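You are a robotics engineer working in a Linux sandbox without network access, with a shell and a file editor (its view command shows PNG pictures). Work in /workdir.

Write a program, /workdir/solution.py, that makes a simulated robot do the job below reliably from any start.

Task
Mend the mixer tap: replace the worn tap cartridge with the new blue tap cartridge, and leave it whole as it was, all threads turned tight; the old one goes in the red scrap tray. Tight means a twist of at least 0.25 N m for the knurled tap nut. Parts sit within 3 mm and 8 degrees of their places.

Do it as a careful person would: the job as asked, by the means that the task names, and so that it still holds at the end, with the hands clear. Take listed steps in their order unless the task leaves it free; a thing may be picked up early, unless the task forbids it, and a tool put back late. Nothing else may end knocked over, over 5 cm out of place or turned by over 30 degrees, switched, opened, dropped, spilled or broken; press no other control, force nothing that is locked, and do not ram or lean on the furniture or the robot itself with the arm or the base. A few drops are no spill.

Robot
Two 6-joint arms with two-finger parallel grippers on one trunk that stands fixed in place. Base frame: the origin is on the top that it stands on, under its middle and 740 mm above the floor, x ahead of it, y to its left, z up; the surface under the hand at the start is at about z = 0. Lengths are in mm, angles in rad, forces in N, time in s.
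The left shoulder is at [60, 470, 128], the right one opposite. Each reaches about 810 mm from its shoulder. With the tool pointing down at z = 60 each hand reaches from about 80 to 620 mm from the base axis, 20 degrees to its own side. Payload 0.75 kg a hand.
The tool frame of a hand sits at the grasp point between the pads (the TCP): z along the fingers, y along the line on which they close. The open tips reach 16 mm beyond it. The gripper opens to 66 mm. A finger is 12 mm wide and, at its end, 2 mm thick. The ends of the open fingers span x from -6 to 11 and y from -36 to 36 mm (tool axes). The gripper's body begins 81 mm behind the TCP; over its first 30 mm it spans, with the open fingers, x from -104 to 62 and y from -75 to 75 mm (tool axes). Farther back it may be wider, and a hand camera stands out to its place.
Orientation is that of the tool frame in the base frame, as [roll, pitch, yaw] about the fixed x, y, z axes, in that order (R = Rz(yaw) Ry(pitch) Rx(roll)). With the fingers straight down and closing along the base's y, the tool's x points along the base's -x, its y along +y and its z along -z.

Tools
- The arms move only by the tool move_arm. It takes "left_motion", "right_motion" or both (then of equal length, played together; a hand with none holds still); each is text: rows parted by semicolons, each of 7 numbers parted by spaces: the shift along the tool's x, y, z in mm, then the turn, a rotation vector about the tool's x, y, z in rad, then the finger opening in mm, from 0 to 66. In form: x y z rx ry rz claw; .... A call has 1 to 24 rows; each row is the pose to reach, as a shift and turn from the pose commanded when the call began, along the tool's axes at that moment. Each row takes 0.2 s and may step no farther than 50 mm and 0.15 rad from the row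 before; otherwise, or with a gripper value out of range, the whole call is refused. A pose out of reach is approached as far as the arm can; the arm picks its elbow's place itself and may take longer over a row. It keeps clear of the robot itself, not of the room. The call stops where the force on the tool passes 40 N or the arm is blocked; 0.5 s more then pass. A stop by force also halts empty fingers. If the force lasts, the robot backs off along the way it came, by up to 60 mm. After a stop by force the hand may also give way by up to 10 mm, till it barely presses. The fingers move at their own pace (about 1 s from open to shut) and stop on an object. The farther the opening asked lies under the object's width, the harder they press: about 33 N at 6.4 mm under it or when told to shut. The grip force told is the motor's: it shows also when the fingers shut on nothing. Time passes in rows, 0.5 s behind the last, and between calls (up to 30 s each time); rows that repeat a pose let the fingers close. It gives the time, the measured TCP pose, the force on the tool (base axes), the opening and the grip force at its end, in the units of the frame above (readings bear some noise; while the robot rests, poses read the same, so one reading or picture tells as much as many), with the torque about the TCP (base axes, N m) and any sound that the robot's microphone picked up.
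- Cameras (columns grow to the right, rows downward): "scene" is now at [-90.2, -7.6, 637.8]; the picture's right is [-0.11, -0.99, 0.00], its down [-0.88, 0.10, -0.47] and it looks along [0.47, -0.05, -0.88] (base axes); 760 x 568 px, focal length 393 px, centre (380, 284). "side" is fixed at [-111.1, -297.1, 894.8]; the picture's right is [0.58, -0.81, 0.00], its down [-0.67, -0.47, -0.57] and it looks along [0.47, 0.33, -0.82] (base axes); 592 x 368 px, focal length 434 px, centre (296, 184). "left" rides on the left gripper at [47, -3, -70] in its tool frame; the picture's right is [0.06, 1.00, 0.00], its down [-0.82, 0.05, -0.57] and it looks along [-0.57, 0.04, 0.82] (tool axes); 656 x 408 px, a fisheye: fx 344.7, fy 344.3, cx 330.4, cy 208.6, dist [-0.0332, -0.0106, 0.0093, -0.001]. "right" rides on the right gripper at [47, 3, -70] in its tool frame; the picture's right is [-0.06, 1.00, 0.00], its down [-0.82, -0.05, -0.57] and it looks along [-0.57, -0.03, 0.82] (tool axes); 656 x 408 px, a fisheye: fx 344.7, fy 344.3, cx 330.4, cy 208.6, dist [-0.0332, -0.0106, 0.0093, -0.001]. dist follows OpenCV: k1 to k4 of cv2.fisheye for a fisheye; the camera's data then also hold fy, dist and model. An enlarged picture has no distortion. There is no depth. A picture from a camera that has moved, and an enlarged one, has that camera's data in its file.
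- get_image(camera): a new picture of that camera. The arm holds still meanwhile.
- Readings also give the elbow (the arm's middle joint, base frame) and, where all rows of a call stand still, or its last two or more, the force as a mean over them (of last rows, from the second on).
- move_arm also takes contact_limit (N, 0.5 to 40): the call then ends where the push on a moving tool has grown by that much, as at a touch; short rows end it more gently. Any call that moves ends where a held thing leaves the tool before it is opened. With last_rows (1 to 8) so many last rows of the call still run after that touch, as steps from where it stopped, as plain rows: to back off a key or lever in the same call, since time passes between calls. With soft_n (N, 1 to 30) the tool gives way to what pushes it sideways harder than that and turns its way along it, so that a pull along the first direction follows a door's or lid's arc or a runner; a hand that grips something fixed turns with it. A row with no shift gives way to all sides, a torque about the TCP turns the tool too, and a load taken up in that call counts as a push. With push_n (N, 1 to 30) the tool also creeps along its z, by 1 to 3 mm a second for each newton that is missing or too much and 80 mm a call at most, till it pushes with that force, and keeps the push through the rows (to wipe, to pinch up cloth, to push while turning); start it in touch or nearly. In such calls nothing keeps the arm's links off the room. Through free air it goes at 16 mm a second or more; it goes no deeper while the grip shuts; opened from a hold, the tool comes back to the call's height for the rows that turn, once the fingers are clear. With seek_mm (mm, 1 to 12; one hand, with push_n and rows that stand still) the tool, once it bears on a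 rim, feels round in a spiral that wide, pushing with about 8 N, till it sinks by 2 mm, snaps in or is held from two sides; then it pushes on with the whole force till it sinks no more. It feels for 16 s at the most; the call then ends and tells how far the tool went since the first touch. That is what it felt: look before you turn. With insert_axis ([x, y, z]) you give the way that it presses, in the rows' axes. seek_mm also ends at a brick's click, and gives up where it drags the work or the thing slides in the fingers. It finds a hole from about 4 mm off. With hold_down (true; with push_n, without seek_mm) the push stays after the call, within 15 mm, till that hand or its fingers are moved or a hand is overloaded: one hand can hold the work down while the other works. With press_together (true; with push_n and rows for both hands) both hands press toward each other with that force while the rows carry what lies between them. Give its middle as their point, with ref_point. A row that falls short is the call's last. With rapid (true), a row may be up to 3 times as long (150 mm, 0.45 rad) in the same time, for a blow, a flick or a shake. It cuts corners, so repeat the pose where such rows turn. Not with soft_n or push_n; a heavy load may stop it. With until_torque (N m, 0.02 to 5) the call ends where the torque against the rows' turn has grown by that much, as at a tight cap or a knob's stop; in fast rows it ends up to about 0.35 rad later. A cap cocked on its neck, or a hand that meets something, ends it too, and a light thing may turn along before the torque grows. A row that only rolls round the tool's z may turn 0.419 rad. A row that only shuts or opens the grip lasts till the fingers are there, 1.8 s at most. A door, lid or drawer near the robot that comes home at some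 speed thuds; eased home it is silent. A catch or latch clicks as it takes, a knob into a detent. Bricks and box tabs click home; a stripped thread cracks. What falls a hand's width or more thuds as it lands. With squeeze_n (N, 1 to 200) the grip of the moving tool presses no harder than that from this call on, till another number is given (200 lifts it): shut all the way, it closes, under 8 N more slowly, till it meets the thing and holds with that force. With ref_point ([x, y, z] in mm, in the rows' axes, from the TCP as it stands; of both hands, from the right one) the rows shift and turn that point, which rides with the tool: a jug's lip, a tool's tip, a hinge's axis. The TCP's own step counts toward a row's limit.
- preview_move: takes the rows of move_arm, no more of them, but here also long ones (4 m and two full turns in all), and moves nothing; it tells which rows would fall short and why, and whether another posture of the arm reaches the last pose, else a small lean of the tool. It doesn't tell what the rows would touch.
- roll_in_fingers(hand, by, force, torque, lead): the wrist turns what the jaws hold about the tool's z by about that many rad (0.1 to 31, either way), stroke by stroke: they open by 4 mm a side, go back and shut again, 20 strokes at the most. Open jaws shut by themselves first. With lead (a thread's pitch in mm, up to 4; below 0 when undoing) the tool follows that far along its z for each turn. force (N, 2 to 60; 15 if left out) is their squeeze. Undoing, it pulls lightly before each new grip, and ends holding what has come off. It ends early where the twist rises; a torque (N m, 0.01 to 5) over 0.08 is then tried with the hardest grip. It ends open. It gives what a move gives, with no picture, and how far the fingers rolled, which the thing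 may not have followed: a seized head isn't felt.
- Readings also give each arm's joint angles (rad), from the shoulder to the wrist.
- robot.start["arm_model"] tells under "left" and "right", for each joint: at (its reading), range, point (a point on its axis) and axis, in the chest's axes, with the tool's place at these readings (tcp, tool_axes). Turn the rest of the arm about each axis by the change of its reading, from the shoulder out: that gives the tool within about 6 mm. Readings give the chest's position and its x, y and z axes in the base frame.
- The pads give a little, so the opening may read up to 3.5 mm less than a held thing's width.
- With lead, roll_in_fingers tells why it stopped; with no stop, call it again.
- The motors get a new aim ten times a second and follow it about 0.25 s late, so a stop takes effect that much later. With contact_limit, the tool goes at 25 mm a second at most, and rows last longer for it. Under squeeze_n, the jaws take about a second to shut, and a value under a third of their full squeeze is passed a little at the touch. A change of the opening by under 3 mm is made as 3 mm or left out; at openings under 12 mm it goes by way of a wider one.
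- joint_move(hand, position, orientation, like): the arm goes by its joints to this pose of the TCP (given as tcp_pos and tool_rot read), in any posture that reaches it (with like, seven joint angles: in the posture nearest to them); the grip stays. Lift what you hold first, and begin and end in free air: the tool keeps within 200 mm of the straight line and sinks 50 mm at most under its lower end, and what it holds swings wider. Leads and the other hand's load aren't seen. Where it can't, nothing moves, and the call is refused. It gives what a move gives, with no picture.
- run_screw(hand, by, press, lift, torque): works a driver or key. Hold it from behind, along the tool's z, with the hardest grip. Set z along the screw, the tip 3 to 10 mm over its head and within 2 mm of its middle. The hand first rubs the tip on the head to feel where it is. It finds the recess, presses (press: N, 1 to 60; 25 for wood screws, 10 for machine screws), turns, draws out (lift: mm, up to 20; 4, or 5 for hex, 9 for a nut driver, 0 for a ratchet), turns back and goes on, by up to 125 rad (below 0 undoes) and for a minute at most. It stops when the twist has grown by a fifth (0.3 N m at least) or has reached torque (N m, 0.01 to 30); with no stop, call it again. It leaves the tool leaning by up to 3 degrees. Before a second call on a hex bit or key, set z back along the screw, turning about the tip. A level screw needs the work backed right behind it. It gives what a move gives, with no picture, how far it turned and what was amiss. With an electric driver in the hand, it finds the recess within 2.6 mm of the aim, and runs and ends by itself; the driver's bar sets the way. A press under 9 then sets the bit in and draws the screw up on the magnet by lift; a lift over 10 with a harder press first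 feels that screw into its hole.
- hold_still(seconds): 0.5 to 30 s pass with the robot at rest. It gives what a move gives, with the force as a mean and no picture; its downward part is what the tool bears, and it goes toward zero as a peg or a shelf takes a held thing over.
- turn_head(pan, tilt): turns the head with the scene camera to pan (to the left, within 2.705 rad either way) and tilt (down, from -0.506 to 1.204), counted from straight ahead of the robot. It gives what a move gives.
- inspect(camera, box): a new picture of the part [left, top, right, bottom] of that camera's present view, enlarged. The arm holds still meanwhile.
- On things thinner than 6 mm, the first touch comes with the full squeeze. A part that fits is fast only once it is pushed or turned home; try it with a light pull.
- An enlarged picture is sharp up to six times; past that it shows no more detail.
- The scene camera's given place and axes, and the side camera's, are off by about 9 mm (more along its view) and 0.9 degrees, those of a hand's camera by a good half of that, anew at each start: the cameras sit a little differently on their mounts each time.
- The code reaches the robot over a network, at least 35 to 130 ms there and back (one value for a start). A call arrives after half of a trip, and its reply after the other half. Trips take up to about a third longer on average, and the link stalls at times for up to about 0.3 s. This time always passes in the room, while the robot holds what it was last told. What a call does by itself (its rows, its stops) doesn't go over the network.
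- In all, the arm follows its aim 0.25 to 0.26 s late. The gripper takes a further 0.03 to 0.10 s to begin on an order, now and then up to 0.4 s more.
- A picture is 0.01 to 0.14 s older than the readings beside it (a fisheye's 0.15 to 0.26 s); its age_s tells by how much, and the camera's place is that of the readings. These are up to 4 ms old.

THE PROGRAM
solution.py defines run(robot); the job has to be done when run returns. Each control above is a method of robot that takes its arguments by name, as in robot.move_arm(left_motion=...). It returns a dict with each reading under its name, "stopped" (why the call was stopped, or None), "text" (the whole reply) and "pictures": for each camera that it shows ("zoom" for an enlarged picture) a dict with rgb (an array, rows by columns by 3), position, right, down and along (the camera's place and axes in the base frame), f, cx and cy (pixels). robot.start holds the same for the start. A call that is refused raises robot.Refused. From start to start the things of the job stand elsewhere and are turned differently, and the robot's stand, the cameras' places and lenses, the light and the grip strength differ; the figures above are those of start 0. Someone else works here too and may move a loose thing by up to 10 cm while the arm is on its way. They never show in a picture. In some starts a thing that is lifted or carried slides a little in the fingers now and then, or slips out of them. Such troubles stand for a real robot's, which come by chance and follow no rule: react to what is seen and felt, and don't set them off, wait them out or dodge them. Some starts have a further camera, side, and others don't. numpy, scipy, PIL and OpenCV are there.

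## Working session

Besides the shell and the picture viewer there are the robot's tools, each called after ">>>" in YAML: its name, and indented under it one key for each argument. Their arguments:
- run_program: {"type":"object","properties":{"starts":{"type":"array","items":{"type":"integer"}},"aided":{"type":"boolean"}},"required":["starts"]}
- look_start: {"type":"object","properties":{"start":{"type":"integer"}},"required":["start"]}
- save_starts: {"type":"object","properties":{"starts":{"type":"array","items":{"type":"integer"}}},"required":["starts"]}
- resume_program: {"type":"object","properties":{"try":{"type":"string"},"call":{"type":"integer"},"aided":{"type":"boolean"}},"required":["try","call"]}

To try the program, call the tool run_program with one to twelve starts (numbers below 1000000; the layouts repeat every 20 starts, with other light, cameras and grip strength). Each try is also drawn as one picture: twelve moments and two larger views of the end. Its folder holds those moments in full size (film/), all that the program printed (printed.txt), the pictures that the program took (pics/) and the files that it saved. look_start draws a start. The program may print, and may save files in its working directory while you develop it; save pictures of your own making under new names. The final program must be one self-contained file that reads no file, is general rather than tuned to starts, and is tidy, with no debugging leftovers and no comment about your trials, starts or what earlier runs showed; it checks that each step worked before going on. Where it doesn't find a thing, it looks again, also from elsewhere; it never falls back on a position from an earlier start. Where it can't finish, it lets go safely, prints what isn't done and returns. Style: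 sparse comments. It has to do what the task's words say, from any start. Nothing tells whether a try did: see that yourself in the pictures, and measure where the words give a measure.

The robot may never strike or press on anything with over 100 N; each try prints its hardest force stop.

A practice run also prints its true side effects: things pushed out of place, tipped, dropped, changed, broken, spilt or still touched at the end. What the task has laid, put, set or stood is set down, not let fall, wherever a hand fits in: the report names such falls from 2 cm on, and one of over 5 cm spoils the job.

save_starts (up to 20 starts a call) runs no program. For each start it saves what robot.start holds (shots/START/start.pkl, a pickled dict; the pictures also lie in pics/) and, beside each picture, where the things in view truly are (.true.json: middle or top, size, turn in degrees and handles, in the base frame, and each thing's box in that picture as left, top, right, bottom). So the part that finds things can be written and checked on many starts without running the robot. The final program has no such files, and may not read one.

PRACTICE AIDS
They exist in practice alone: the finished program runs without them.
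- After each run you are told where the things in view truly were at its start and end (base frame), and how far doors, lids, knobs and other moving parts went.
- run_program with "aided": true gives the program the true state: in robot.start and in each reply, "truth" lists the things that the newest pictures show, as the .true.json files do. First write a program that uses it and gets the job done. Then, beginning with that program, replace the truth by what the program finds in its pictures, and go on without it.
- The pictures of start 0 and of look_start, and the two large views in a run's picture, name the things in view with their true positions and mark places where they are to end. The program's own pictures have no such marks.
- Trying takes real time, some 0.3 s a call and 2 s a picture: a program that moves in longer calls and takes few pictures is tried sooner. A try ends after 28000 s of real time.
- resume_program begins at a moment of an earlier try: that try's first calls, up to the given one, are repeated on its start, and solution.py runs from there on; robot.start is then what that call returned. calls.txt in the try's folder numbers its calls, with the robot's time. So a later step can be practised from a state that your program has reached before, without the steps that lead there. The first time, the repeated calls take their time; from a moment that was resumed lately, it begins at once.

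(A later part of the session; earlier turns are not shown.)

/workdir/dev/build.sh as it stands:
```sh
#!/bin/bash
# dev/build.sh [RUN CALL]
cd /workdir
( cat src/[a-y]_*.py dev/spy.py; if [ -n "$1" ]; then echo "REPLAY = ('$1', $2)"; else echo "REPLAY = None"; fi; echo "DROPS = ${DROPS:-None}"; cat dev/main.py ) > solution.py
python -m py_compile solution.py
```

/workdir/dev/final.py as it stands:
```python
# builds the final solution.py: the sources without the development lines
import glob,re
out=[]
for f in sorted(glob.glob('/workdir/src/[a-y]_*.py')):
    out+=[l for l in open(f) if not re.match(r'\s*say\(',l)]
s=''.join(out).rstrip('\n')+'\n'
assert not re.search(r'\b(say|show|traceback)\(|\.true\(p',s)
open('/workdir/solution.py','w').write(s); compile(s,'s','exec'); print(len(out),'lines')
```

View /tmp/hidden.png

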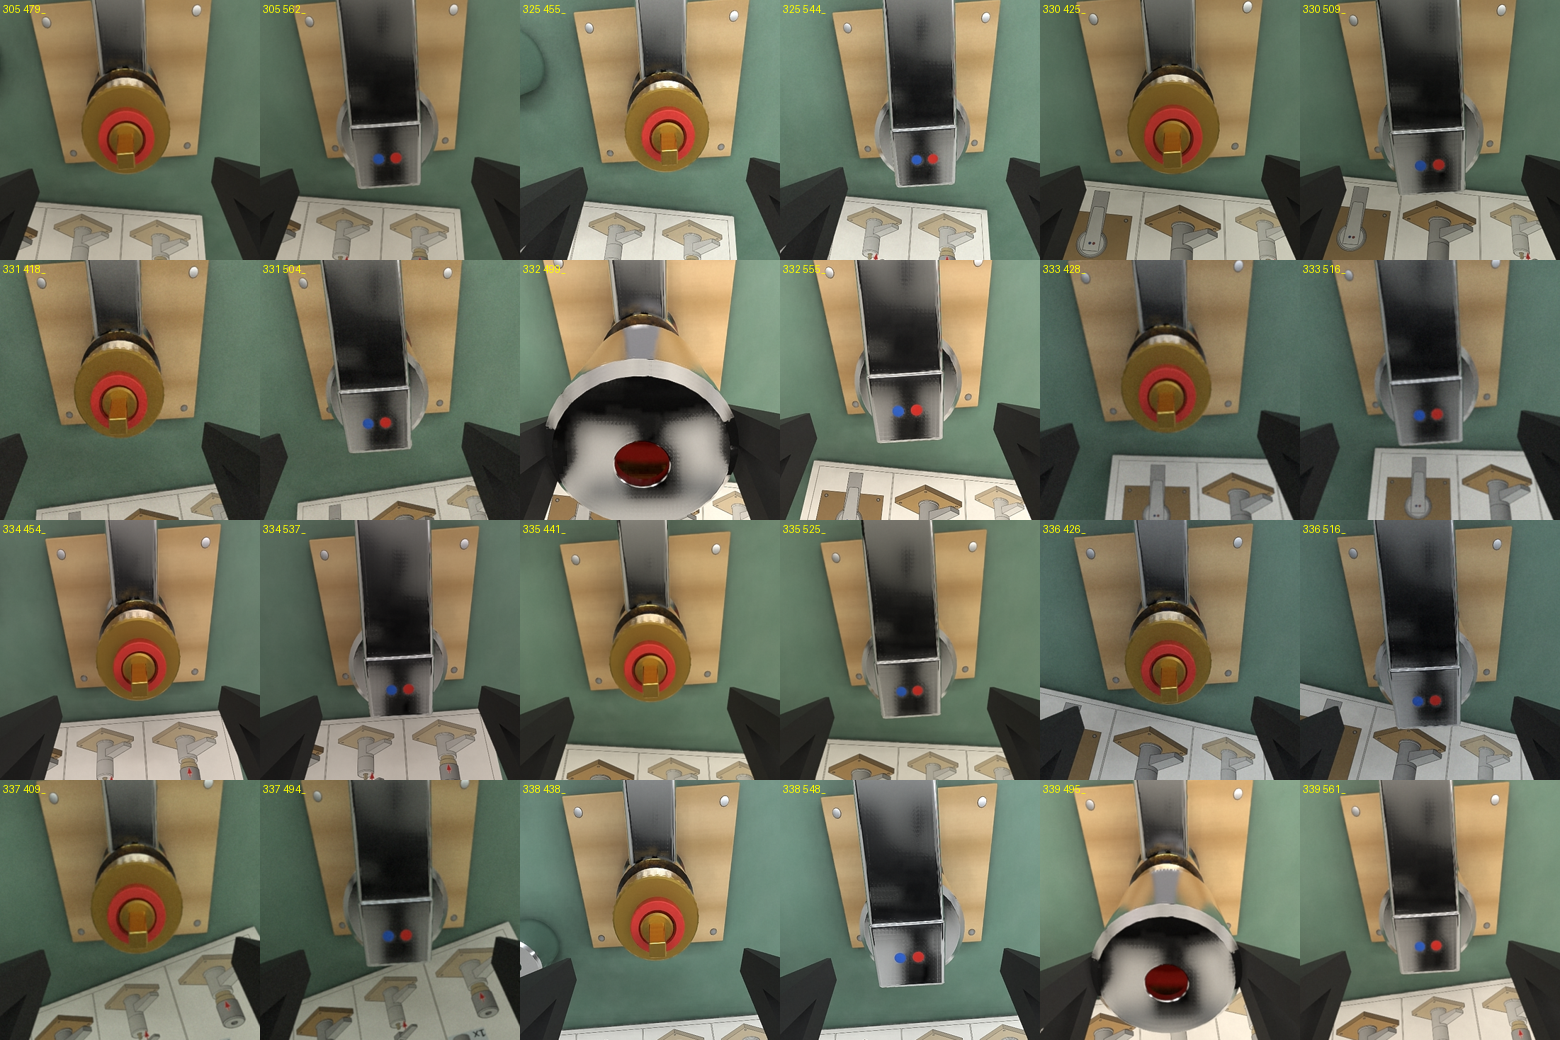

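```bash
cd /workdir && cat dev/hidden.py; grep -h "SEATED ring" runs/053_start332/log.txt runs/053_start339/log.txt; python dev/final.py && wc -l solution.py && awk 'length>120' solution.py | wc -l && diff solution.py dev/final_v15.py; grep -n "say(\|show(\|truth\|\.true(part\|open(\|traceback" solution.py; cp solution.py dev/final_v16.py; rm -rf dev/src_v16; cp -r src dev/src_v16
```

```text
# for each run: the last hand picture in which the ring is seen on the tap, and the last picture of all
import sys,glob,json,numpy as np
from PIL import Image, ImageDraw
ds=sorted(glob.glob('/workdir/runs/'+sys.argv[1]+'*')); W=260
S=Image.new('RGB',(W*6,W*((len(ds)+2)//3)))
for i,d in enumerate(ds):
    fs=sorted(glob.glob(d+'/pics/*_zoom.png'),key=lambda f:int(f.split('/')[-1].split('_')[0]))
    end=np.array(json.load(open(fs[-1][:-3]+'json'))['position']); pick=None
    for f in fs[::-1]:
        p=np.array(json.load(open(f[:-3]+'json'))['position'])
        if np.linalg.norm((p-end)[:2])>25: continue
        a=np.array(Image.open(f).convert('RGB').resize((200,200))).astype(int)[90:150,75:125]
        if ((a[...,0]>1.9*a[...,1])&(a[...,0]>90)).sum()>40: pick=f; break
    for k,f in enumerate((pick,fs[-1])):
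        if f:
            im=Image.open(f).convert('RGB'); w,h=im.size; im=im.crop((int(w*.22),int(h*.25),int(w*.78),int(h*.81))).resize((W,W))
            ImageDraw.Draw(im).text((3,3),d[-3:]+' '+f.split('/')[-1][:4],fill='yellow'); S.paste(im,(W*(2*(i%3)+k),W*(i//3)))
S.save('/tmp/hidden.png')
   SEATED ring [0.2 0.2 0.2 | -0.2 0.0 0.0] 0.8 
   SEATED ring [1.0 0.3 -0.7 | -0.3 -0.1 -0.0] 0.74 
1570 lines
1570 solution.py
0
518c518
<             if norm(self.force[:2]) > 16 or not self.glide(target @ shift(z=overshoot - 4 * touching)):
---
>             if not self.glide(target @ shift(z=overshoot - 4 * touching)):
```

>>> run_program:
  starts: [340,341,342,343,344,346,347,348,349,352,355,358]

```text
start 340: the program ran to its end; ended at 632 s after 525 calls; force stops 0; side effects: none; picture: runs/054_start340/film.png
truly, at the start (base frame, mm): blue tap cartridge middle [213.0, -172.0, 40.0], turned -172.0 degrees; chrome dome middle [350.0, -150.0, 131.0], turned -90.0 degrees; mixer lever middle [316.0, -150.0, 178.0], turned -90.0 degrees; red scrap tray top [320.0, 180.0, 4.0], turned -90.0 degrees; red scrap tray middle [320.0, 180.0, 13.0], turned -90.0 degrees
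truly, at the end (base frame, mm): blue tap cartridge middle [348.0, -150.0, 140.0], turned -89.0 degrees; chrome dome middle [350.0, -150.0, 131.0], turned -89.0 degrees; mixer lever middle [316.0, -150.0, 178.0], turned -90.0 degrees; worn tap cartridge middle [306.0, 191.0, 44.0], turned -90.0 degrees; red scrap tray top [320.0, 180.0, 4.0], turned -90.0 degrees; red scrap tray middle [320.0, 180.0, 13.0], turned -90.0 degrees
The tap is mended and the worn cartridge is in the tray.

start 341: the program ran to its end; ended at 619 s after 513 calls; force stops 0; side effects: none; picture: runs/054_start341/film.png
truly, at the start (base frame, mm): blue tap cartridge middle [260.0, -246.0, 40.0], turned 42.0 degrees; chrome dome middle [300.0, -100.0, 131.0], turned -90.0 degrees; mixer lever middle [266.0, -100.0, 178.0], turned -90.0 degrees; red scrap tray top [270.0, 230.0, 4.0], turned -90.0 degrees; mixer tap leaflet middle [497.0, 7.0, 133.0], turned -94.0 degrees; red scrap tray middle [270.0, 230.0, 13.0], turned -90.0 degrees
truly, at the end (base frame, mm): blue tap cartridge middle [298.0, -100.0, 140.0], turned -90.0 degrees; chrome dome middle [300.0, -99.0, 131.0], turned -89.0 degrees; mixer lever middle [266.0, -100.0, 178.0], turned -89.0 degrees; worn tap cartridge middle [264.0, 241.0, 44.0], turned -91.0 degrees; red scrap tray top [270.0, 230.0, 4.0], turned -90.0 degrees; red scrap tray middle [270.0, 230.0, 13.0], turned -90.0 degrees
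The tap is mended and the worn cartridge is in the tray.

start 342: the program ran to its end; ended at 650 s after 549 calls; force stops 0; side effects: none; picture: runs/054_start342/film.png
truly, at the start (base frame, mm): blue tap cartridge middle [174.0, -222.0, 40.0], turned 169.0 degrees; chrome dome middle [200.0, -100.0, 131.0], turned -90.0 degrees; mixer lever middle [166.0, -100.0, 178.0], turned -90.0 degrees; red scrap tray top [170.0, 230.0, 4.0], turned -90.0 degrees; mixer tap leaflet middle [433.0, -46.0, 133.0], turned -93.0 degrees; red scrap tray middle [170.0, 230.0, 13.0], turned -90.0 degrees
truly, at the end (base frame, mm): blue tap cartridge middle [198.0, -99.0, 140.0], turned -89.0 degrees; chrome dome middle [200.0, -101.0, 131.0], turned -90.0 degrees; mixer lever middle [166.0, -100.0, 178.0], turned -91.0 degrees; worn tap cartridge middle [157.0, 247.0, 44.0], turned 178.0 degrees; red scrap tray top [170.0, 230.0, 4.0], turned -90.0 degrees; red scrap tray middle [170.0, 230.0, 13.0], turned -90.0 degrees
The tap is mended and the worn cartridge is in the tray.

start 343: the program ran to its end; ended at 567 s after 450 calls; force stops 0; side effects: none; picture: runs/054_start343/film.png
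truly, at the start (base frame, mm): blue tap cartridge middle [104.0, -254.0, 40.0], turned -64.0 degrees; chrome dome middle [250.0, -50.0, 131.0], turned -90.0 degrees; mixer lever middle [216.0, -50.0, 178.0], turned -90.0 degrees; red scrap tray top [220.0, 280.0, 4.0], turned -90.0 degrees; mixer tap leaflet middle [471.0, -128.0, 133.0], turned -103.0 degrees; red scrap tray middle [220.0, 280.0, 13.0], turned -90.0 degrees
truly, at the end (base frame, mm): blue tap cartridge middle [248.0, -50.0, 140.0], turned -90.0 degrees; chrome dome middle [251.0, -49.0, 131.0], turned -89.0 degrees; mixer lever middle [216.0, -50.0, 178.0], turned -90.0 degrees; worn tap cartridge middle [210.0, 296.0, 44.0], turned -91.0 degrees; red scrap tray top [220.0, 280.0, 4.0], turned -90.0 degrees; red scrap tray middle [220.0, 280.0, 13.0], turned -90.0 degrees; mixer tap leaflet middle [471.0, -128.0, 133.0], turned -103.0 degrees
The tap is mended and the worn cartridge is in the tray.

start 344: the program ran to its end; ended at 621 s after 511 calls; force stops 0; side effects: none; picture: runs/054_start344/film.png
truly, at the start (base frame, mm): blue tap cartridge middle [119.0, -328.0, 40.0], turned -171.0 degrees; chrome dome middle [250.0, -50.0, 131.0], turned -90.0 degrees; mixer lever middle [216.0, -50.0, 178.0], turned -90.0 degrees; red scrap tray top [220.0, 280.0, 4.0], turned -90.0 degrees; mixer tap leaflet middle [470.0, 3.0, 133.0], turned -88.0 degrees; red scrap tray middle [220.0, 280.0, 13.0], turned -90.0 degrees
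truly, at the end (base frame, mm): blue tap cartridge middle [248.0, -50.0, 140.0], turned -88.0 degrees; chrome dome middle [250.0, -50.0, 131.0], turned -90.0 degrees; mixer lever middle [216.0, -50.0, 178.0], turned -90.0 degrees; worn tap cartridge middle [211.0, 288.0, 44.0], turned -90.0 degrees; red scrap tray top [220.0, 280.0, 4.0], turned -90.0 degrees; red scrap tray middle [220.0, 280.0, 13.0], turned -90.0 degrees
The tap is mended and the worn cartridge is in the tray.

start 346: the program ran to its end; ended at 590 s after 490 calls; force stops 0; side effects: none; picture: runs/054_start346/film.png
truly, at the start (base frame, mm): blue tap cartridge middle [178.0, -224.0, 40.0], turned -26.0 degrees; chrome dome middle [200.0, -100.0, 131.0], turned -90.0 degrees; mixer lever middle [166.0, -100.0, 178.0], turned -90.0 degrees; red scrap tray top [170.0, 230.0, 4.0], turned -90.0 degrees; mixer tap leaflet middle [428.0, -59.0, 133.0], turned -83.0 degrees; red scrap tray middle [170.0, 230.0, 13.0], turned -90.0 degrees
truly, at the end (base frame, mm): blue tap cartridge middle [198.0, -100.0, 140.0], turned -90.0 degrees; chrome dome middle [200.0, -99.0, 131.0], turned -89.0 degrees; mixer lever middle [166.0, -100.0, 178.0], turned -90.0 degrees; worn tap cartridge middle [159.0, 244.0, 44.0], turned -91.0 degrees; red scrap tray top [170.0, 230.0, 4.0], turned -90.0 degrees; red scrap tray middle [170.0, 230.0, 13.0], turned -90.0 degrees; mixer tap leaflet middle [428.0, -59.0, 133.0], turned -83.0 degrees
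The tap is mended and the worn cartridge is in the tray.

start 347: the program ran to its end; ended at 564 s after 484 calls; force stops 0; side effects: none; picture: runs/054_start347/film.png
truly, at the start (base frame, mm): blue tap cartridge middle [55.0, -275.0, 40.0], turned -77.0 degrees; chrome dome middle [200.0, -100.0, 131.0], turned -90.0 degrees; mixer lever middle [166.0, -100.0, 178.0], turned -90.0 degrees; red scrap tray top [170.0, 230.0, 4.0], turned -90.0 degrees; red scrap tray middle [170.0, 230.0, 13.0], turned -90.0 degrees
truly, at the end (base frame, mm): blue tap cartridge middle [198.0, -100.0, 140.0], turned -91.0 degrees; chrome dome middle [200.0, -101.0, 131.0], turned -90.0 degrees; mixer lever middle [166.0, -99.0, 178.0], turned -91.0 degrees; worn tap cartridge middle [161.0, 245.0, 44.0], turned -90.0 degrees; red scrap tray top [170.0, 230.0, 4.0], turned -90.0 degrees; red scrap tray middle [170.0, 230.0, 13.0], turned -90.0 degrees
The tap is mended and the worn cartridge is in the tray.

start 348: the program ran to its end; ended at 542 s after 451 calls; force stops 0; side effects: none; picture: runs/054_start348/film.png
truly, at the start (base frame, mm): blue tap cartridge middle [232.0, -306.0, 40.0], turned -105.0 degrees; chrome dome middle [250.0, -50.0, 131.0], turned -90.0 degrees; mixer lever middle [216.0, -50.0, 178.0], turned -90.0 degrees; red scrap tray top [220.0, 280.0, 4.0], turned -90.0 degrees; mixer tap leaflet middle [511.0, -173.0, 133.0], turned -95.0 degrees; red scrap tray middle [220.0, 280.0, 13.0], turned -90.0 degrees
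truly, at the end (base frame, mm): blue tap cartridge middle [248.0, -50.0, 140.0], turned -90.0 degrees; chrome dome middle [250.0, -50.0, 131.0], turned -90.0 degrees; mixer lever middle [216.0, -50.0, 178.0], turned -90.0 degrees; worn tap cartridge middle [204.0, 293.0, 44.0], turned -90.0 degrees; red scrap tray top [220.0, 280.0, 4.0], turned -90.0 degrees; red scrap tray middle [220.0, 280.0, 13.0], turned -90.0 degrees; mixer tap leaflet middle [511.0, -173.0, 133.0], turned -95.0 degrees
The tap is mended and the worn cartridge is in the tray.

start 349: the program ran to its end; ended at 573 s after 478 calls; force stops 0; side effects: none; picture: runs/054_start349/film.png
truly, at the start (base frame, mm): blue tap cartridge middle [240.0, -189.0, 40.0], turned 80.0 degrees; chrome dome middle [250.0, -50.0, 131.0], turned -90.0 degrees; mixer lever middle [215.0, -50.0, 178.0], turned -90.0 degrees; red scrap tray top [220.0, 280.0, 4.0], turned -90.0 degrees; mixer tap leaflet middle [496.0, 47.0, 133.0], turned -109.0 degrees; red scrap tray middle [220.0, 280.0, 13.0], turned -90.0 degrees
truly, at the end (base frame, mm): blue tap cartridge middle [248.0, -50.0, 140.0], turned -90.0 degrees; chrome dome middle [250.0, -50.0, 131.0], turned -117.0 degrees; mixer lever middle [216.0, -50.0, 178.0], turned -91.0 degrees; worn tap cartridge middle [208.0, 282.0, 44.0], turned -89.0 degrees; red scrap tray top [220.0, 280.0, 4.0], turned -90.0 degrees; red scrap tray middle [220.0, 280.0, 13.0], turned -90.0 degrees
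The tap is mended and the worn cartridge is in the tray.

start 352: the program ran to its end; ended at 544 s after 458 calls; force stops 0; side effects: none; picture: runs/054_start352/film.png
truly, at the start (base frame, mm): blue tap cartridge middle [252.0, -271.0, 40.0], turned 23.0 degrees; chrome dome middle [250.0, -50.0, 131.0], turned -90.0 degrees; mixer lever middle [215.0, -50.0, 178.0], turned -90.0 degrees; red scrap tray top [220.0, 280.0, 4.0], turned -90.0 degrees; mixer tap leaflet middle [521.0, 1.0, 133.0], turned -101.0 degrees; red scrap tray middle [220.0, 280.0, 13.0], turned -90.0 degrees
truly, at the end (base frame, mm): blue tap cartridge middle [248.0, -50.0, 140.0], turned -89.0 degrees; chrome dome middle [250.0, -49.0, 131.0], turned -90.0 degrees; mixer lever middle [216.0, -50.0, 178.0], turned -91.0 degrees; worn tap cartridge middle [205.0, 293.0, 44.0], turned -90.0 degrees; red scrap tray top [220.0, 280.0, 4.0], turned -90.0 degrees; red scrap tray middle [220.0, 280.0, 13.0], turned -90.0 degrees
The tap is mended and the worn cartridge is in the tray.

start 355: the program ran to its end; ended at 1033 s after 794 calls; force stops 0; side effects: none; picture: runs/054_start355/film.png
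truly, at the start (base frame, mm): blue tap cartridge middle [188.0, -230.0, 40.0], turned 60.0 degrees; chrome dome middle [200.0, -100.0, 131.0], turned -90.0 degrees; mixer lever middle [166.0, -100.0, 178.0], turned -90.0 degrees; red scrap tray top [170.0, 230.0, 4.0], turned -90.0 degrees; mixer tap leaflet middle [466.0, -139.0, 133.0], turned -98.0 degrees; red scrap tray middle [170.0, 230.0, 13.0], turned -90.0 degrees
truly, at the end (base frame, mm): blue tap cartridge middle [198.0, -100.0, 140.0], turned -89.0 degrees; chrome dome middle [200.0, -99.0, 131.0], turned -90.0 degrees; mixer lever middle [166.0, -100.0, 178.0], turned -91.0 degrees; worn tap cartridge middle [155.0, 246.0, 44.0], turned -90.0 degrees; red scrap tray top [170.0, 230.0, 4.0], turned -90.0 degrees; red scrap tray middle [170.0, 230.0, 13.0], turned -90.0 degrees; mixer tap leaflet middle [466.0, -139.0, 133.0], turned -98.0 degrees
The tap is mended and the worn cartridge is in the tray.

start 358: the program ran to its end; ended at 581 s after 464 calls; force stops 0; side effects: none; picture: runs/054_start358/film.png
truly, at the start (base frame, mm): blue tap cartridge middle [243.0, -249.0, 40.0], turned 22.0 degrees; chrome dome middle [250.0, -50.0, 131.0], turned -90.0 degrees; mixer lever middle [216.0, -50.0, 178.0], turned -90.0 degrees; red scrap tray top [220.0, 280.0, 4.0], turned -90.0 degrees; mixer tap leaflet middle [548.0, -74.0, 133.0], turned -87.0 degrees; red scrap tray middle [220.0, 280.0, 13.0], turned -90.0 degrees
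truly, at the end (base frame, mm): blue tap cartridge middle [248.0, -50.0, 140.0], turned -89.0 degrees; chrome dome middle [250.0, -49.0, 131.0], turned -90.0 degrees; mixer lever middle [216.0, -50.0, 178.0], turned -89.0 degrees; worn tap cartridge middle [208.0, 289.0, 44.0], turned -91.0 degrees; red scrap tray top [220.0, 280.0, 4.0], turned -90.0 degrees; red scrap tray middle [220.0, 280.0, 13.0], turned -90.0 degrees
The tap is mended and the worn cartridge is in the tray.
```

```bash
cd /workdir; ls runs/054_start349 | head; for s in 340 341 342 343 344 346 347 348 349 352 355 358; do echo $s $(grep -c turn_head runs/054_start$s/calls.txt); done; head -5 runs/054_start349/calls.txt | cut -c1-200; grep -n "turn_head\|scene" runs/054_start349/calls.txt | cut -c1-140 | head -80
```

```text
calls.txt
film
film.png
pics
printed.txt
solution.py
340 9
341 9
342 9
343 7
344 7
346 9
347 7
348 7
349 9
352 7
355 17
358 7
1 3.2 s move_arm
2 3.3 s inspect
3 6.3 s move_arm
4 6.4 s inspect
5 8.2 s turn_head
5:5 8.2 s turn_head
12:12 20.2 s turn_head
15:15 22.4 s turn_head
18:18 25.1 s turn_head
21:21 28.1 s turn_head
24:24 30.8 s turn_head
28:28 38.9 s turn_head
384:384 475.8 s turn_head
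389:389 481.8 s turn_head
```

View /workdir/runs/054_start349/film.png

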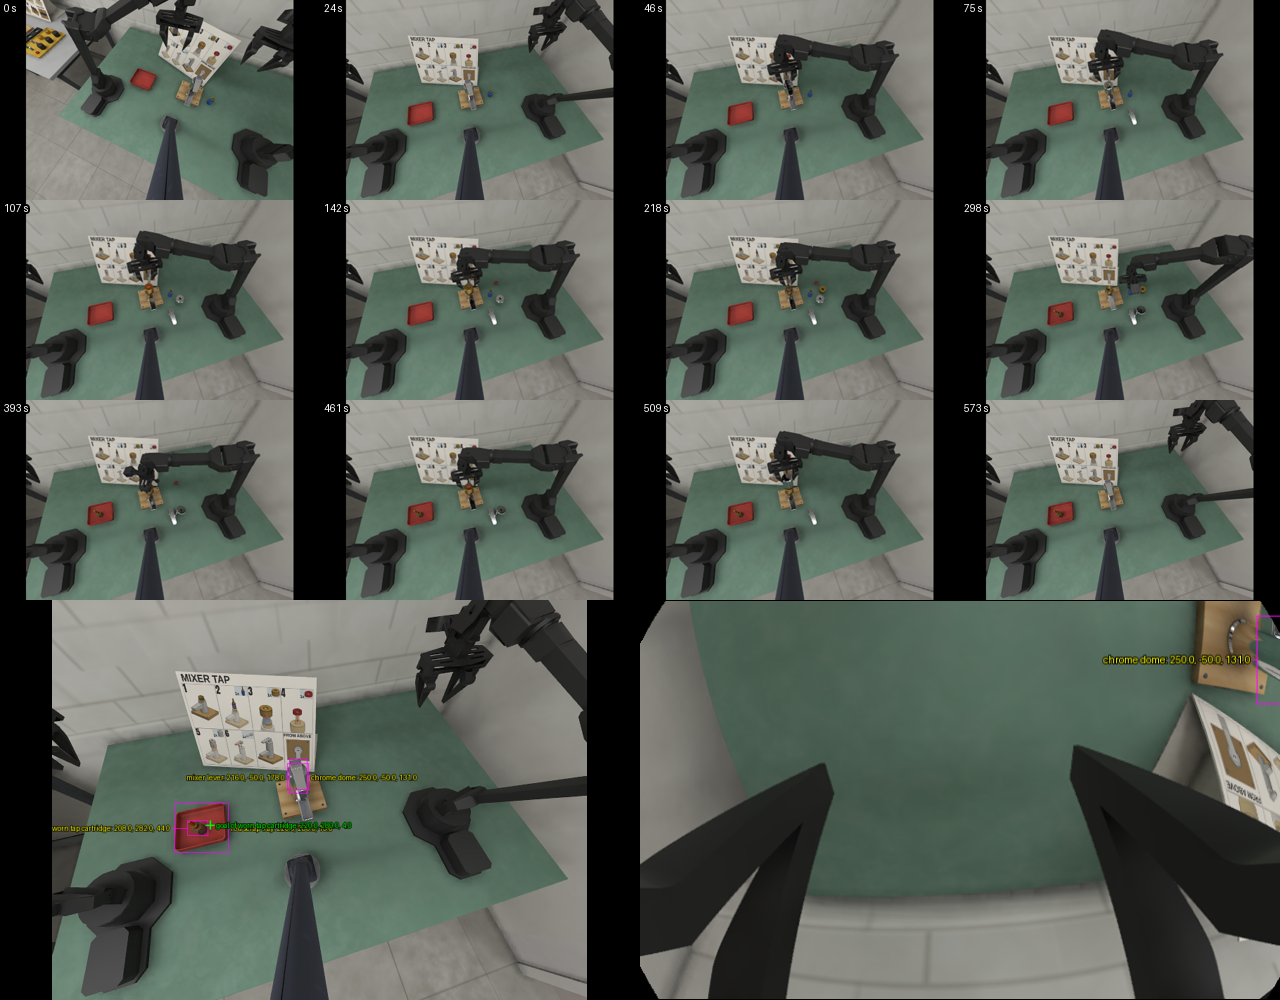

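View /workdir/runs/054_start355/film.png

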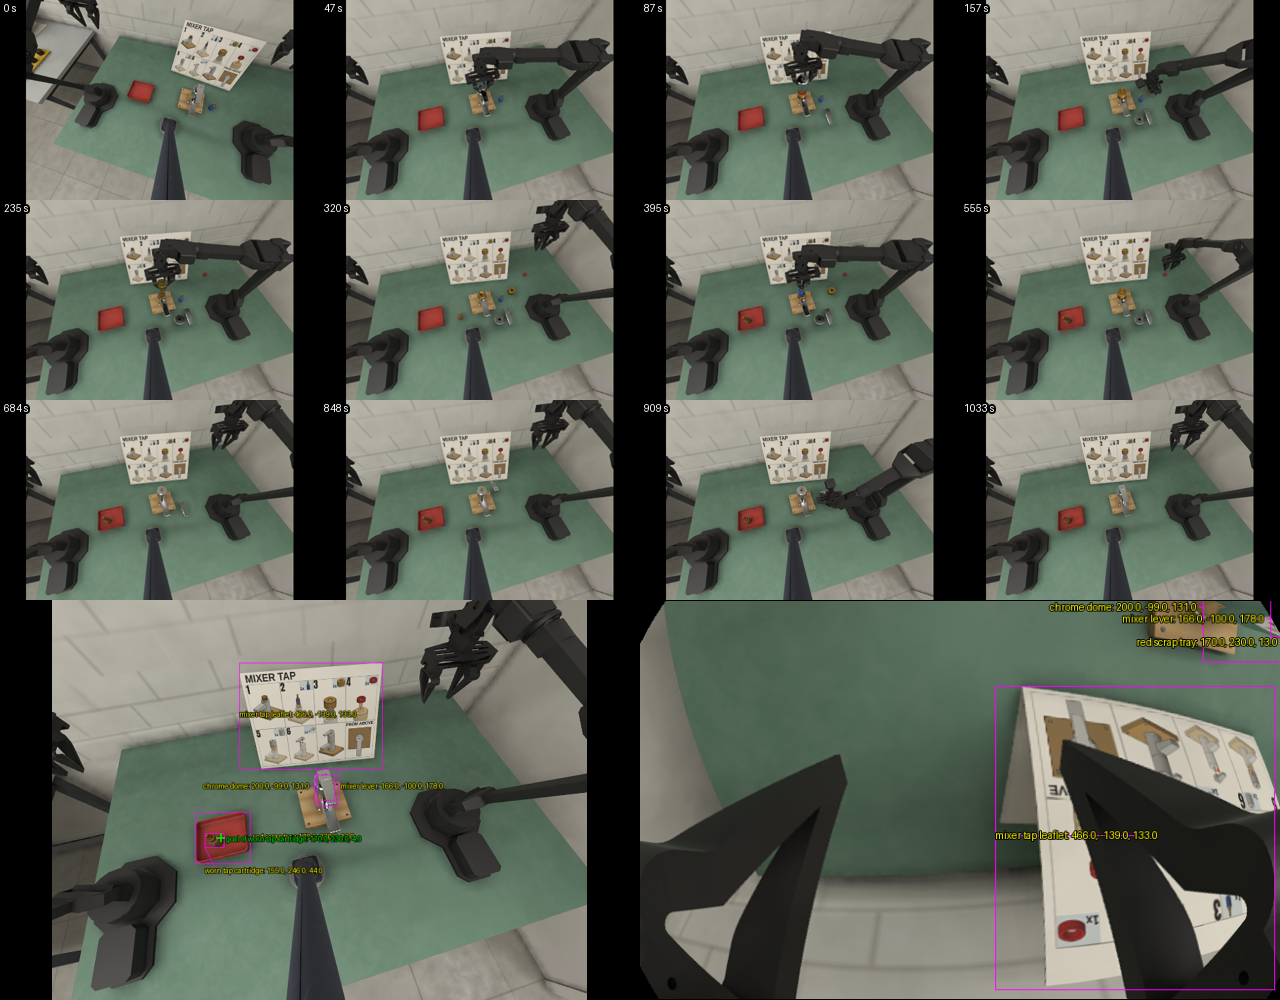

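```bash
cd /workdir && cat dev/main.py && sed -n 1,200p dev/spy.py && grep -n "def scan" -A 28 src/d_shape.py && grep -n "def fit_part" -A 40 src/d_shape.py && sed -n 258,266p src/g_job.py
```

```text
def run(robot):
    replay = ()
    if REPLAY:
        import glob
        replay = records(glob.glob(f"/workdir/runs/{REPLAY[0]}*")[0] + "/record.pkl")[:REPLAY[1] + 1]
    spy = Spy(robot, replay)
    try:
        spy.job = Job(spy)
        spy.job.mend()
        print("calls", spy.n)
    except Exception:
        say(traceback.format_exc()); print(traceback.format_exc()[-600:])
# ---- development only
import pickle, json, time, traceback, sys
np.set_printoptions(precision=2, suppress=True, linewidth=250)
_LOGF = None
def say(*a):
    global _LOGF
    if _LOGF is None: _LOGF = open("log.txt", "w")
    print(*a, file=_LOGF, flush=True)
def show(T):
    return "[%.1f %.1f %.1f | %.1f %.1f %.1f]" % (*T[:3, 3], *np.degrees([T[0, 2], T[1, 2], np.arctan2(T[1, 0], T[0, 0])]))
class Spy:
    KEYS = {"lever": "mixer lever", "dome": "chrome dome", "ring": "hot limit ring", "nut": "knurled tap nut", "worn cartridge": "worn tap cartridge", "blue cartridge": "blue tap cartridge"}
    def __init__(s, robot, replay=()):
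        s.r, s.start, s.Refused, s.n, s.job, s.replay = robot, robot.start, robot.Refused, 0, None, list(replay)
        if s.replay: s.start = s.replay.pop(0)
        s.dropped = []
        s.out = open("record.pkl", "wb"); s.keep(dict(s.start))
        s.truth = {t["name"]: t for t in s.start.get("truth") or [] if "centre" in t}
        s.origin = np.array(s.truth["chrome dome"]["centre"]) * [1, 1, 0] if "chrome dome" in s.truth else None
    def keep(s, item):
        pickle.dump(item, s.out); s.out.flush()
    def true(s, part, tap=None):
        t = s.truth.get(s.KEYS[part.name])
        if not t or s.origin is None: return ""
        c = np.array(t["centre"]) - s.origin + (0 if tap is not None or s.job.tap is None else s.job.tap[:3, 3])
        return "TRUE c=%.0f %.0f %.0f foot=%.0f yaw=%.0f tilt=%.0f" % (*c, t["foot_top_z"][0], (t["yaw"] + 270) % 360 - 180, t["tilt"])
    def meddle(s, kw):
        """Deliberate drops, to practise on."""
        side = "left" if "left_motion" in kw else "right"
        a = getattr(s.job, side)
        if not DROPS or not a.load or len(kw) > 1: return kw
        rows = np.array([r.split() for r in kw[side + "_motion"].split(";")], float)
        if len(rows) < 4 or norm(rows[-1, :3]) < 25 or rows[:, 6].max() > a.held - 3: return kw
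        rng = np.random.default_rng(int(abs(sum(s.start["right_tcp_pos"])) * 10) + 1000 * s.n + DROPS.get("seed", 0))
        name = a.load.name
        if s.dropped.count(name) >= 1 or rng.random() > DROPS.get(name.split()[-1], DROPS["all"]): return kw
        s.dropped.append(name)
        k = rng.integers(1, min(len(rows), 14))
        at = a.T @ nudge(rows[k])
        clear = at[2, 3] > 70 and (norm(gap(at, s.job.tap)[:2]) > 30 or at[2, 3] > s.job.top + 60)
        tip = rng.uniform(-0.35, 0.35) * (rng.random() < 0.6) * clear
        out = rows[:k + 1].copy()
        out[:, 4] += np.clip(tip, -0.02 * (1 + np.arange(k + 1)), 0.02 * (1 + np.arange(k + 1)))
        extra = [out[-1] + [0, 0, 0, 0, (tip - (out[-1, 4] - rows[k, 4])) * t, 0, 0] for t in (0.34, 0.67, 1)] if tip else []
        out = np.vstack([out] + extra)
        if not tip: out[-1:, 6] = min(66, a.held + 7)
        hold = np.tile(out[-1], (6, 1)); hold[:3, 6] = min(66, a.held + 7); hold[3:, 6] = a.claw
        say("! DROP", name, show(inv(s.job.tap) @ at), round(tip, 2))
        return a.motion(np.vstack([out, hold]))
    def __getattr__(s, name):
        def call(**kw):
            old = bool(s.replay)
            if old:
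                e = s.replay.pop(0); r = e["reply"]
                if e["name"] != name: raise RuntimeError(f"replay differs at {s.n + 1}: {e['name']} / {name}")
            else:
                if name == "move_arm": kw = s.meddle(kw)
                r = getattr(s.r, name)(**kw)
            s.n += 1
            for t in r.get("truth") or []:
                if "centre" in t: s.truth[t["name"]] = t
            side = "left" if "left_motion" in kw or kw.get("camera") == "left" else "right"
            a = s.job and getattr(s.job, side)
            s.keep(dict(n=s.n, name=name, kw=kw, reply=dict(r), T=a and a.T, mount=a and a.mount, tap=s.job and s.job.tap, hold=s.job and s.job.hold))
            if "right_tcp_pos" in r:
                extra = [l for l in r["text"].split("\n") if not l.startswith(("left_", "right_", "chest", "head", "time", "right joints", "left joints", "stops so"))]
                opts = {k: (np.round(v, 2) if k == "insert_axis" else v) for k, v in kw.items() if not k.endswith("motion")}
                mo = kw.get("right_motion") or kw.get("left_motion") or ""
                last = np.array(mo.split(";")[-1].split(), float) if mo else ""
                g = lambda k: r[f"{side}_{k}"]
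                say(f"  #{s.n} t={r['time']} {side[0]} {mo.count(';') + 1 if mo else name} {last} {opts or ''} p={g('tcp_pos')} w={g('grip_width')} g={g('grip_force')} F={g('wrist_force')} T={g('wrist_torque')} {' | '.join(extra)}")
            else:
                say(f"  #{s.n} pic {kw}")
            return r
        return call
def records(path):
    out = []
    with open(path, "rb") as f:
        while True:
            try: out.append(pickle.load(f))
            except (EOFError, pickle.UnpicklingError): return out
129:def scan(view, shape, X, span, size, limit=np.inf):
130-    step = np.array([1, 1, 1, 1 / shape.size, 1 / shape.size, 1 / shape.radius])
131-    scale = view.f / norm(apply(X, shape.middle) - view.T[:3, 3])
132-    poses = around(X, shape.middle, np.minimum(span, limit * step), size * step)
133-    return best_guess(view, shape, poses, max(1.0, 0.45 * size * scale))
134-
135-
136-def best(fits):
137-    return max(fits, key=lambda fit: fit[1])
138-
139-
140-def fit_part(view, shape, colour, guess, span, spread):
141-    """A part's pose within span of the guess and how well it fits, from 0 to 1."""
142-    spread, rough = np.array(spread, float), scan(view, shape, guess, span, 3.5)[0]
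143-    starts = [guess] + [scan(view, shape, X, span, 1.2, 3.5)[0] for X in (guess, rough)]
144-    X, quality = best(fit_shape(view, shape, X, guess, spread) for X in starts)
145-    if span[5]:
146-        turned = best_guess(view, shape, [X @ spin(a) for a in np.linspace(-0.4, 0.4, 41)], 1.5)[0]
147-        X, quality = best([(X, quality), fit_shape(view, shape, turned, guess, spread, (2, 1.5))])
148-    inside = view.covered(apply(X, shape.points))
149-    least = 0.03 if colour == "grey" else 0.15  # chrome mostly mirrors what is round it
150-    return X, quality * (inside.any() and view.mask(colour)[inside].mean() > least)
151-
152-
140:def fit_part(view, shape, colour, guess, span, spread):
141-    """A part's pose within span of the guess and how well it fits, from 0 to 1."""
142-    spread, rough = np.array(spread, float), scan(view, shape, guess, span, 3.5)[0]
143-    starts = [guess] + [scan(view, shape, X, span, 1.2, 3.5)[0] for X in (guess, rough)]
144-    X, quality = best(fit_shape(view, shape, X, guess, spread) for X in starts)
145-    if span[5]:
146-        turned = best_guess(view, shape, [X @ spin(a) for a in np.linspace(-0.4, 0.4, 41)], 1.5)[0]
147-        X, quality = best([(X, quality), fit_shape(view, shape, turned, guess, spread, (2, 1.5))])
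148-    inside = view.covered(apply(X, shape.points))
149-    least = 0.03 if colour == "grey" else 0.15  # chrome mostly mirrors what is round it
150-    return X, quality * (inside.any() and view.mask(colour)[inside].mean() > least)
151-
152-
        if points[:, 2].min() < -1 or not from_box(points + UP, self.tap, -BOARD, BOARD).all():
            return 0.0
        points[:, 2] += 8 * (points[:, 2] < 30)
        return min(look_up(self.leaflet, points).min(), *(from_box(points, *box).min() for box in self.obstacles(part)))

    def stance(self, part, side):
        """The held part's pose on a spot from which it comes to rest on that side, without the hand leaning too far."""
        rest = part.sides[side].frame
        fingers = (rest @ inv(self.hold))[:3, 2]
```

```bash
cd /workdir && python dev/hidden.py 054 && bash dev/build.sh && grep -n "def around" -A 14 src/*.py
```

```text
src/d_shape.py:120:def around(T, centre, span, step):
src/d_shape.py-121-    ranges = [np.linspace(-a, a, 2 * int(round(a / b)) + 1) * (a >= b / 2) for a, b in zip(span, step)]
src/d_shape.py-122-    grid = np.stack(np.meshgrid(*ranges), -1).reshape(-1, 6)
src/d_shape.py-123-    E = np.tile(np.eye(4), (len(grid), 1, 1))
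src/d_shape.py-124-    E[:, :3, :3] = turn(grid[:, 3:])
src/d_shape.py-125-    E[:, :3, 3] = grid[:, :3] + centre - E[:, :3, :3] @ centre
src/d_shape.py-126-    return T @ E
src/d_shape.py-127-
src/d_shape.py-128-
src/d_shape.py-129-def scan(view, shape, X, span, size, limit=np.inf):
src/d_shape.py-130-    step = np.array([1, 1, 1, 1 / shape.size, 1 / shape.size, 1 / shape.radius])
src/d_shape.py-131-    scale = view.f / norm(apply(X, shape.middle) - view.T[:3, 3])
src/d_shape.py-132-    poses = around(X, shape.middle, np.minimum(span, limit * step), size * step)
src/d_shape.py-133-    return best_guess(view, shape, poses, max(1.0, 0.45 * size * scale))
src/d_shape.py-134-
```

View /tmp/hidden.png

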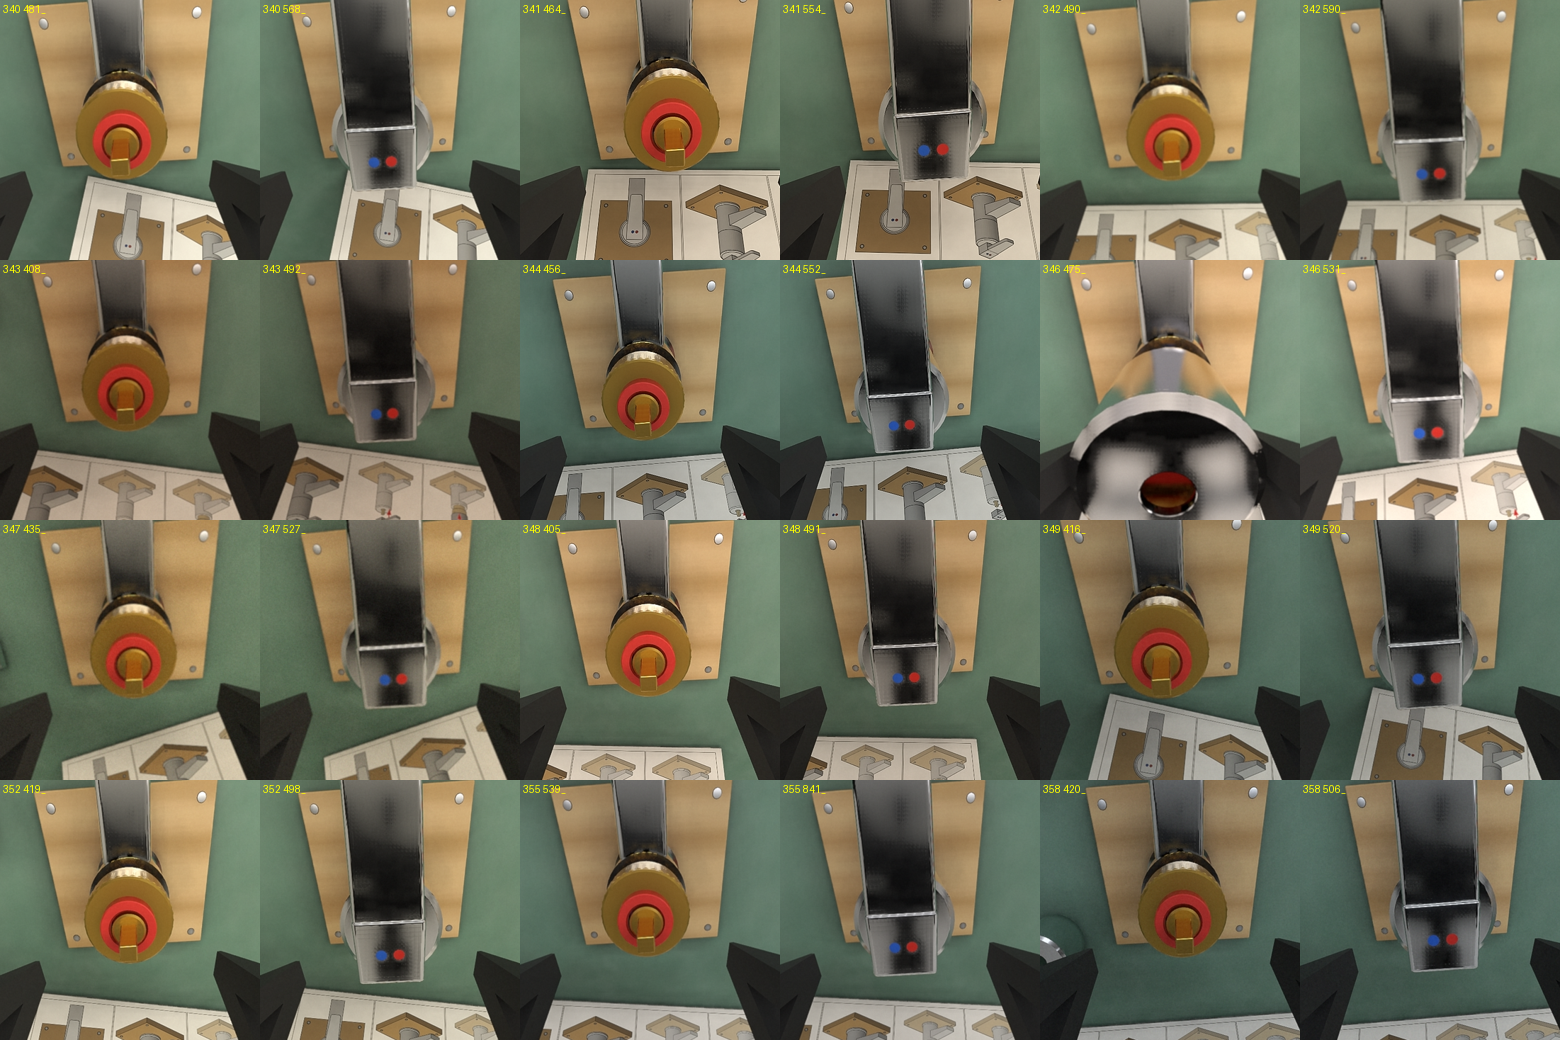

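>>> run_program:
  starts: [349,355]

```text
start 349: the program ran to its end; ended at 587 s after 497 calls; force stops 0; side effects: none; picture: runs/055_start349/film.png
truly, at the start (base frame, mm): blue tap cartridge middle [240.0, -189.0, 40.0], turned 80.0 degrees; chrome dome middle [250.0, -50.0, 131.0], turned -90.0 degrees; mixer lever middle [215.0, -50.0, 178.0], turned -90.0 degrees; red scrap tray top [220.0, 280.0, 4.0], turned -90.0 degrees; mixer tap leaflet middle [496.0, 47.0, 133.0], turned -109.0 degrees; red scrap tray middle [220.0, 280.0, 13.0], turned -90.0 degrees
truly, at the end (base frame, mm): blue tap cartridge middle [248.0, -50.0, 140.0], turned -91.0 degrees; chrome dome middle [250.0, -51.0, 131.0], turned -91.0 degrees; mixer lever middle [216.0, -49.0, 178.0], turned -91.0 degrees; worn tap cartridge middle [211.0, 290.0, 44.0], turned -89.0 degrees; red scrap tray top [220.0, 280.0, 4.0], turned -90.0 degrees; red scrap tray middle [220.0, 280.0, 13.0], turned -90.0 degrees
The tap is mended and the worn cartridge is in the tray.
calls 497

start 355: the program ran to its end; ended at 1229 s after 754 calls; force stops 1, the hardest at 44 N; side effects: none; picture: runs/055_start355/film.png
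truly, at the start (base frame, mm): blue tap cartridge middle [188.0, -230.0, 40.0], turned 60.0 degrees; chrome dome middle [200.0, -100.0, 131.0], turned -90.0 degrees; mixer lever middle [166.0, -100.0, 178.0], turned -90.0 degrees; red scrap tray top [170.0, 230.0, 4.0], turned -90.0 degrees; mixer tap leaflet middle [466.0, -139.0, 133.0], turned -98.0 degrees; red scrap tray middle [170.0, 230.0, 13.0], turned -90.0 degrees
truly, at the end (base frame, mm): blue tap cartridge middle [198.0, -100.0, 140.0], turned -89.0 degrees; chrome dome middle [200.0, -100.0, 131.0], turned -90.0 degrees; mixer lever middle [166.0, -100.0, 178.0], turned -90.0 degrees; worn tap cartridge middle [154.0, 245.0, 44.0], turned -90.0 degrees; red scrap tray top [170.0, 230.0, 4.0], turned -90.0 degrees; red scrap tray middle [170.0, 230.0, 13.0], turned -90.0 degrees; mixer tap leaflet middle [466.0, -139.0, 133.0], turned -98.0 degrees
The tap is mended and the worn cartridge is in the tray.
calls 754
```

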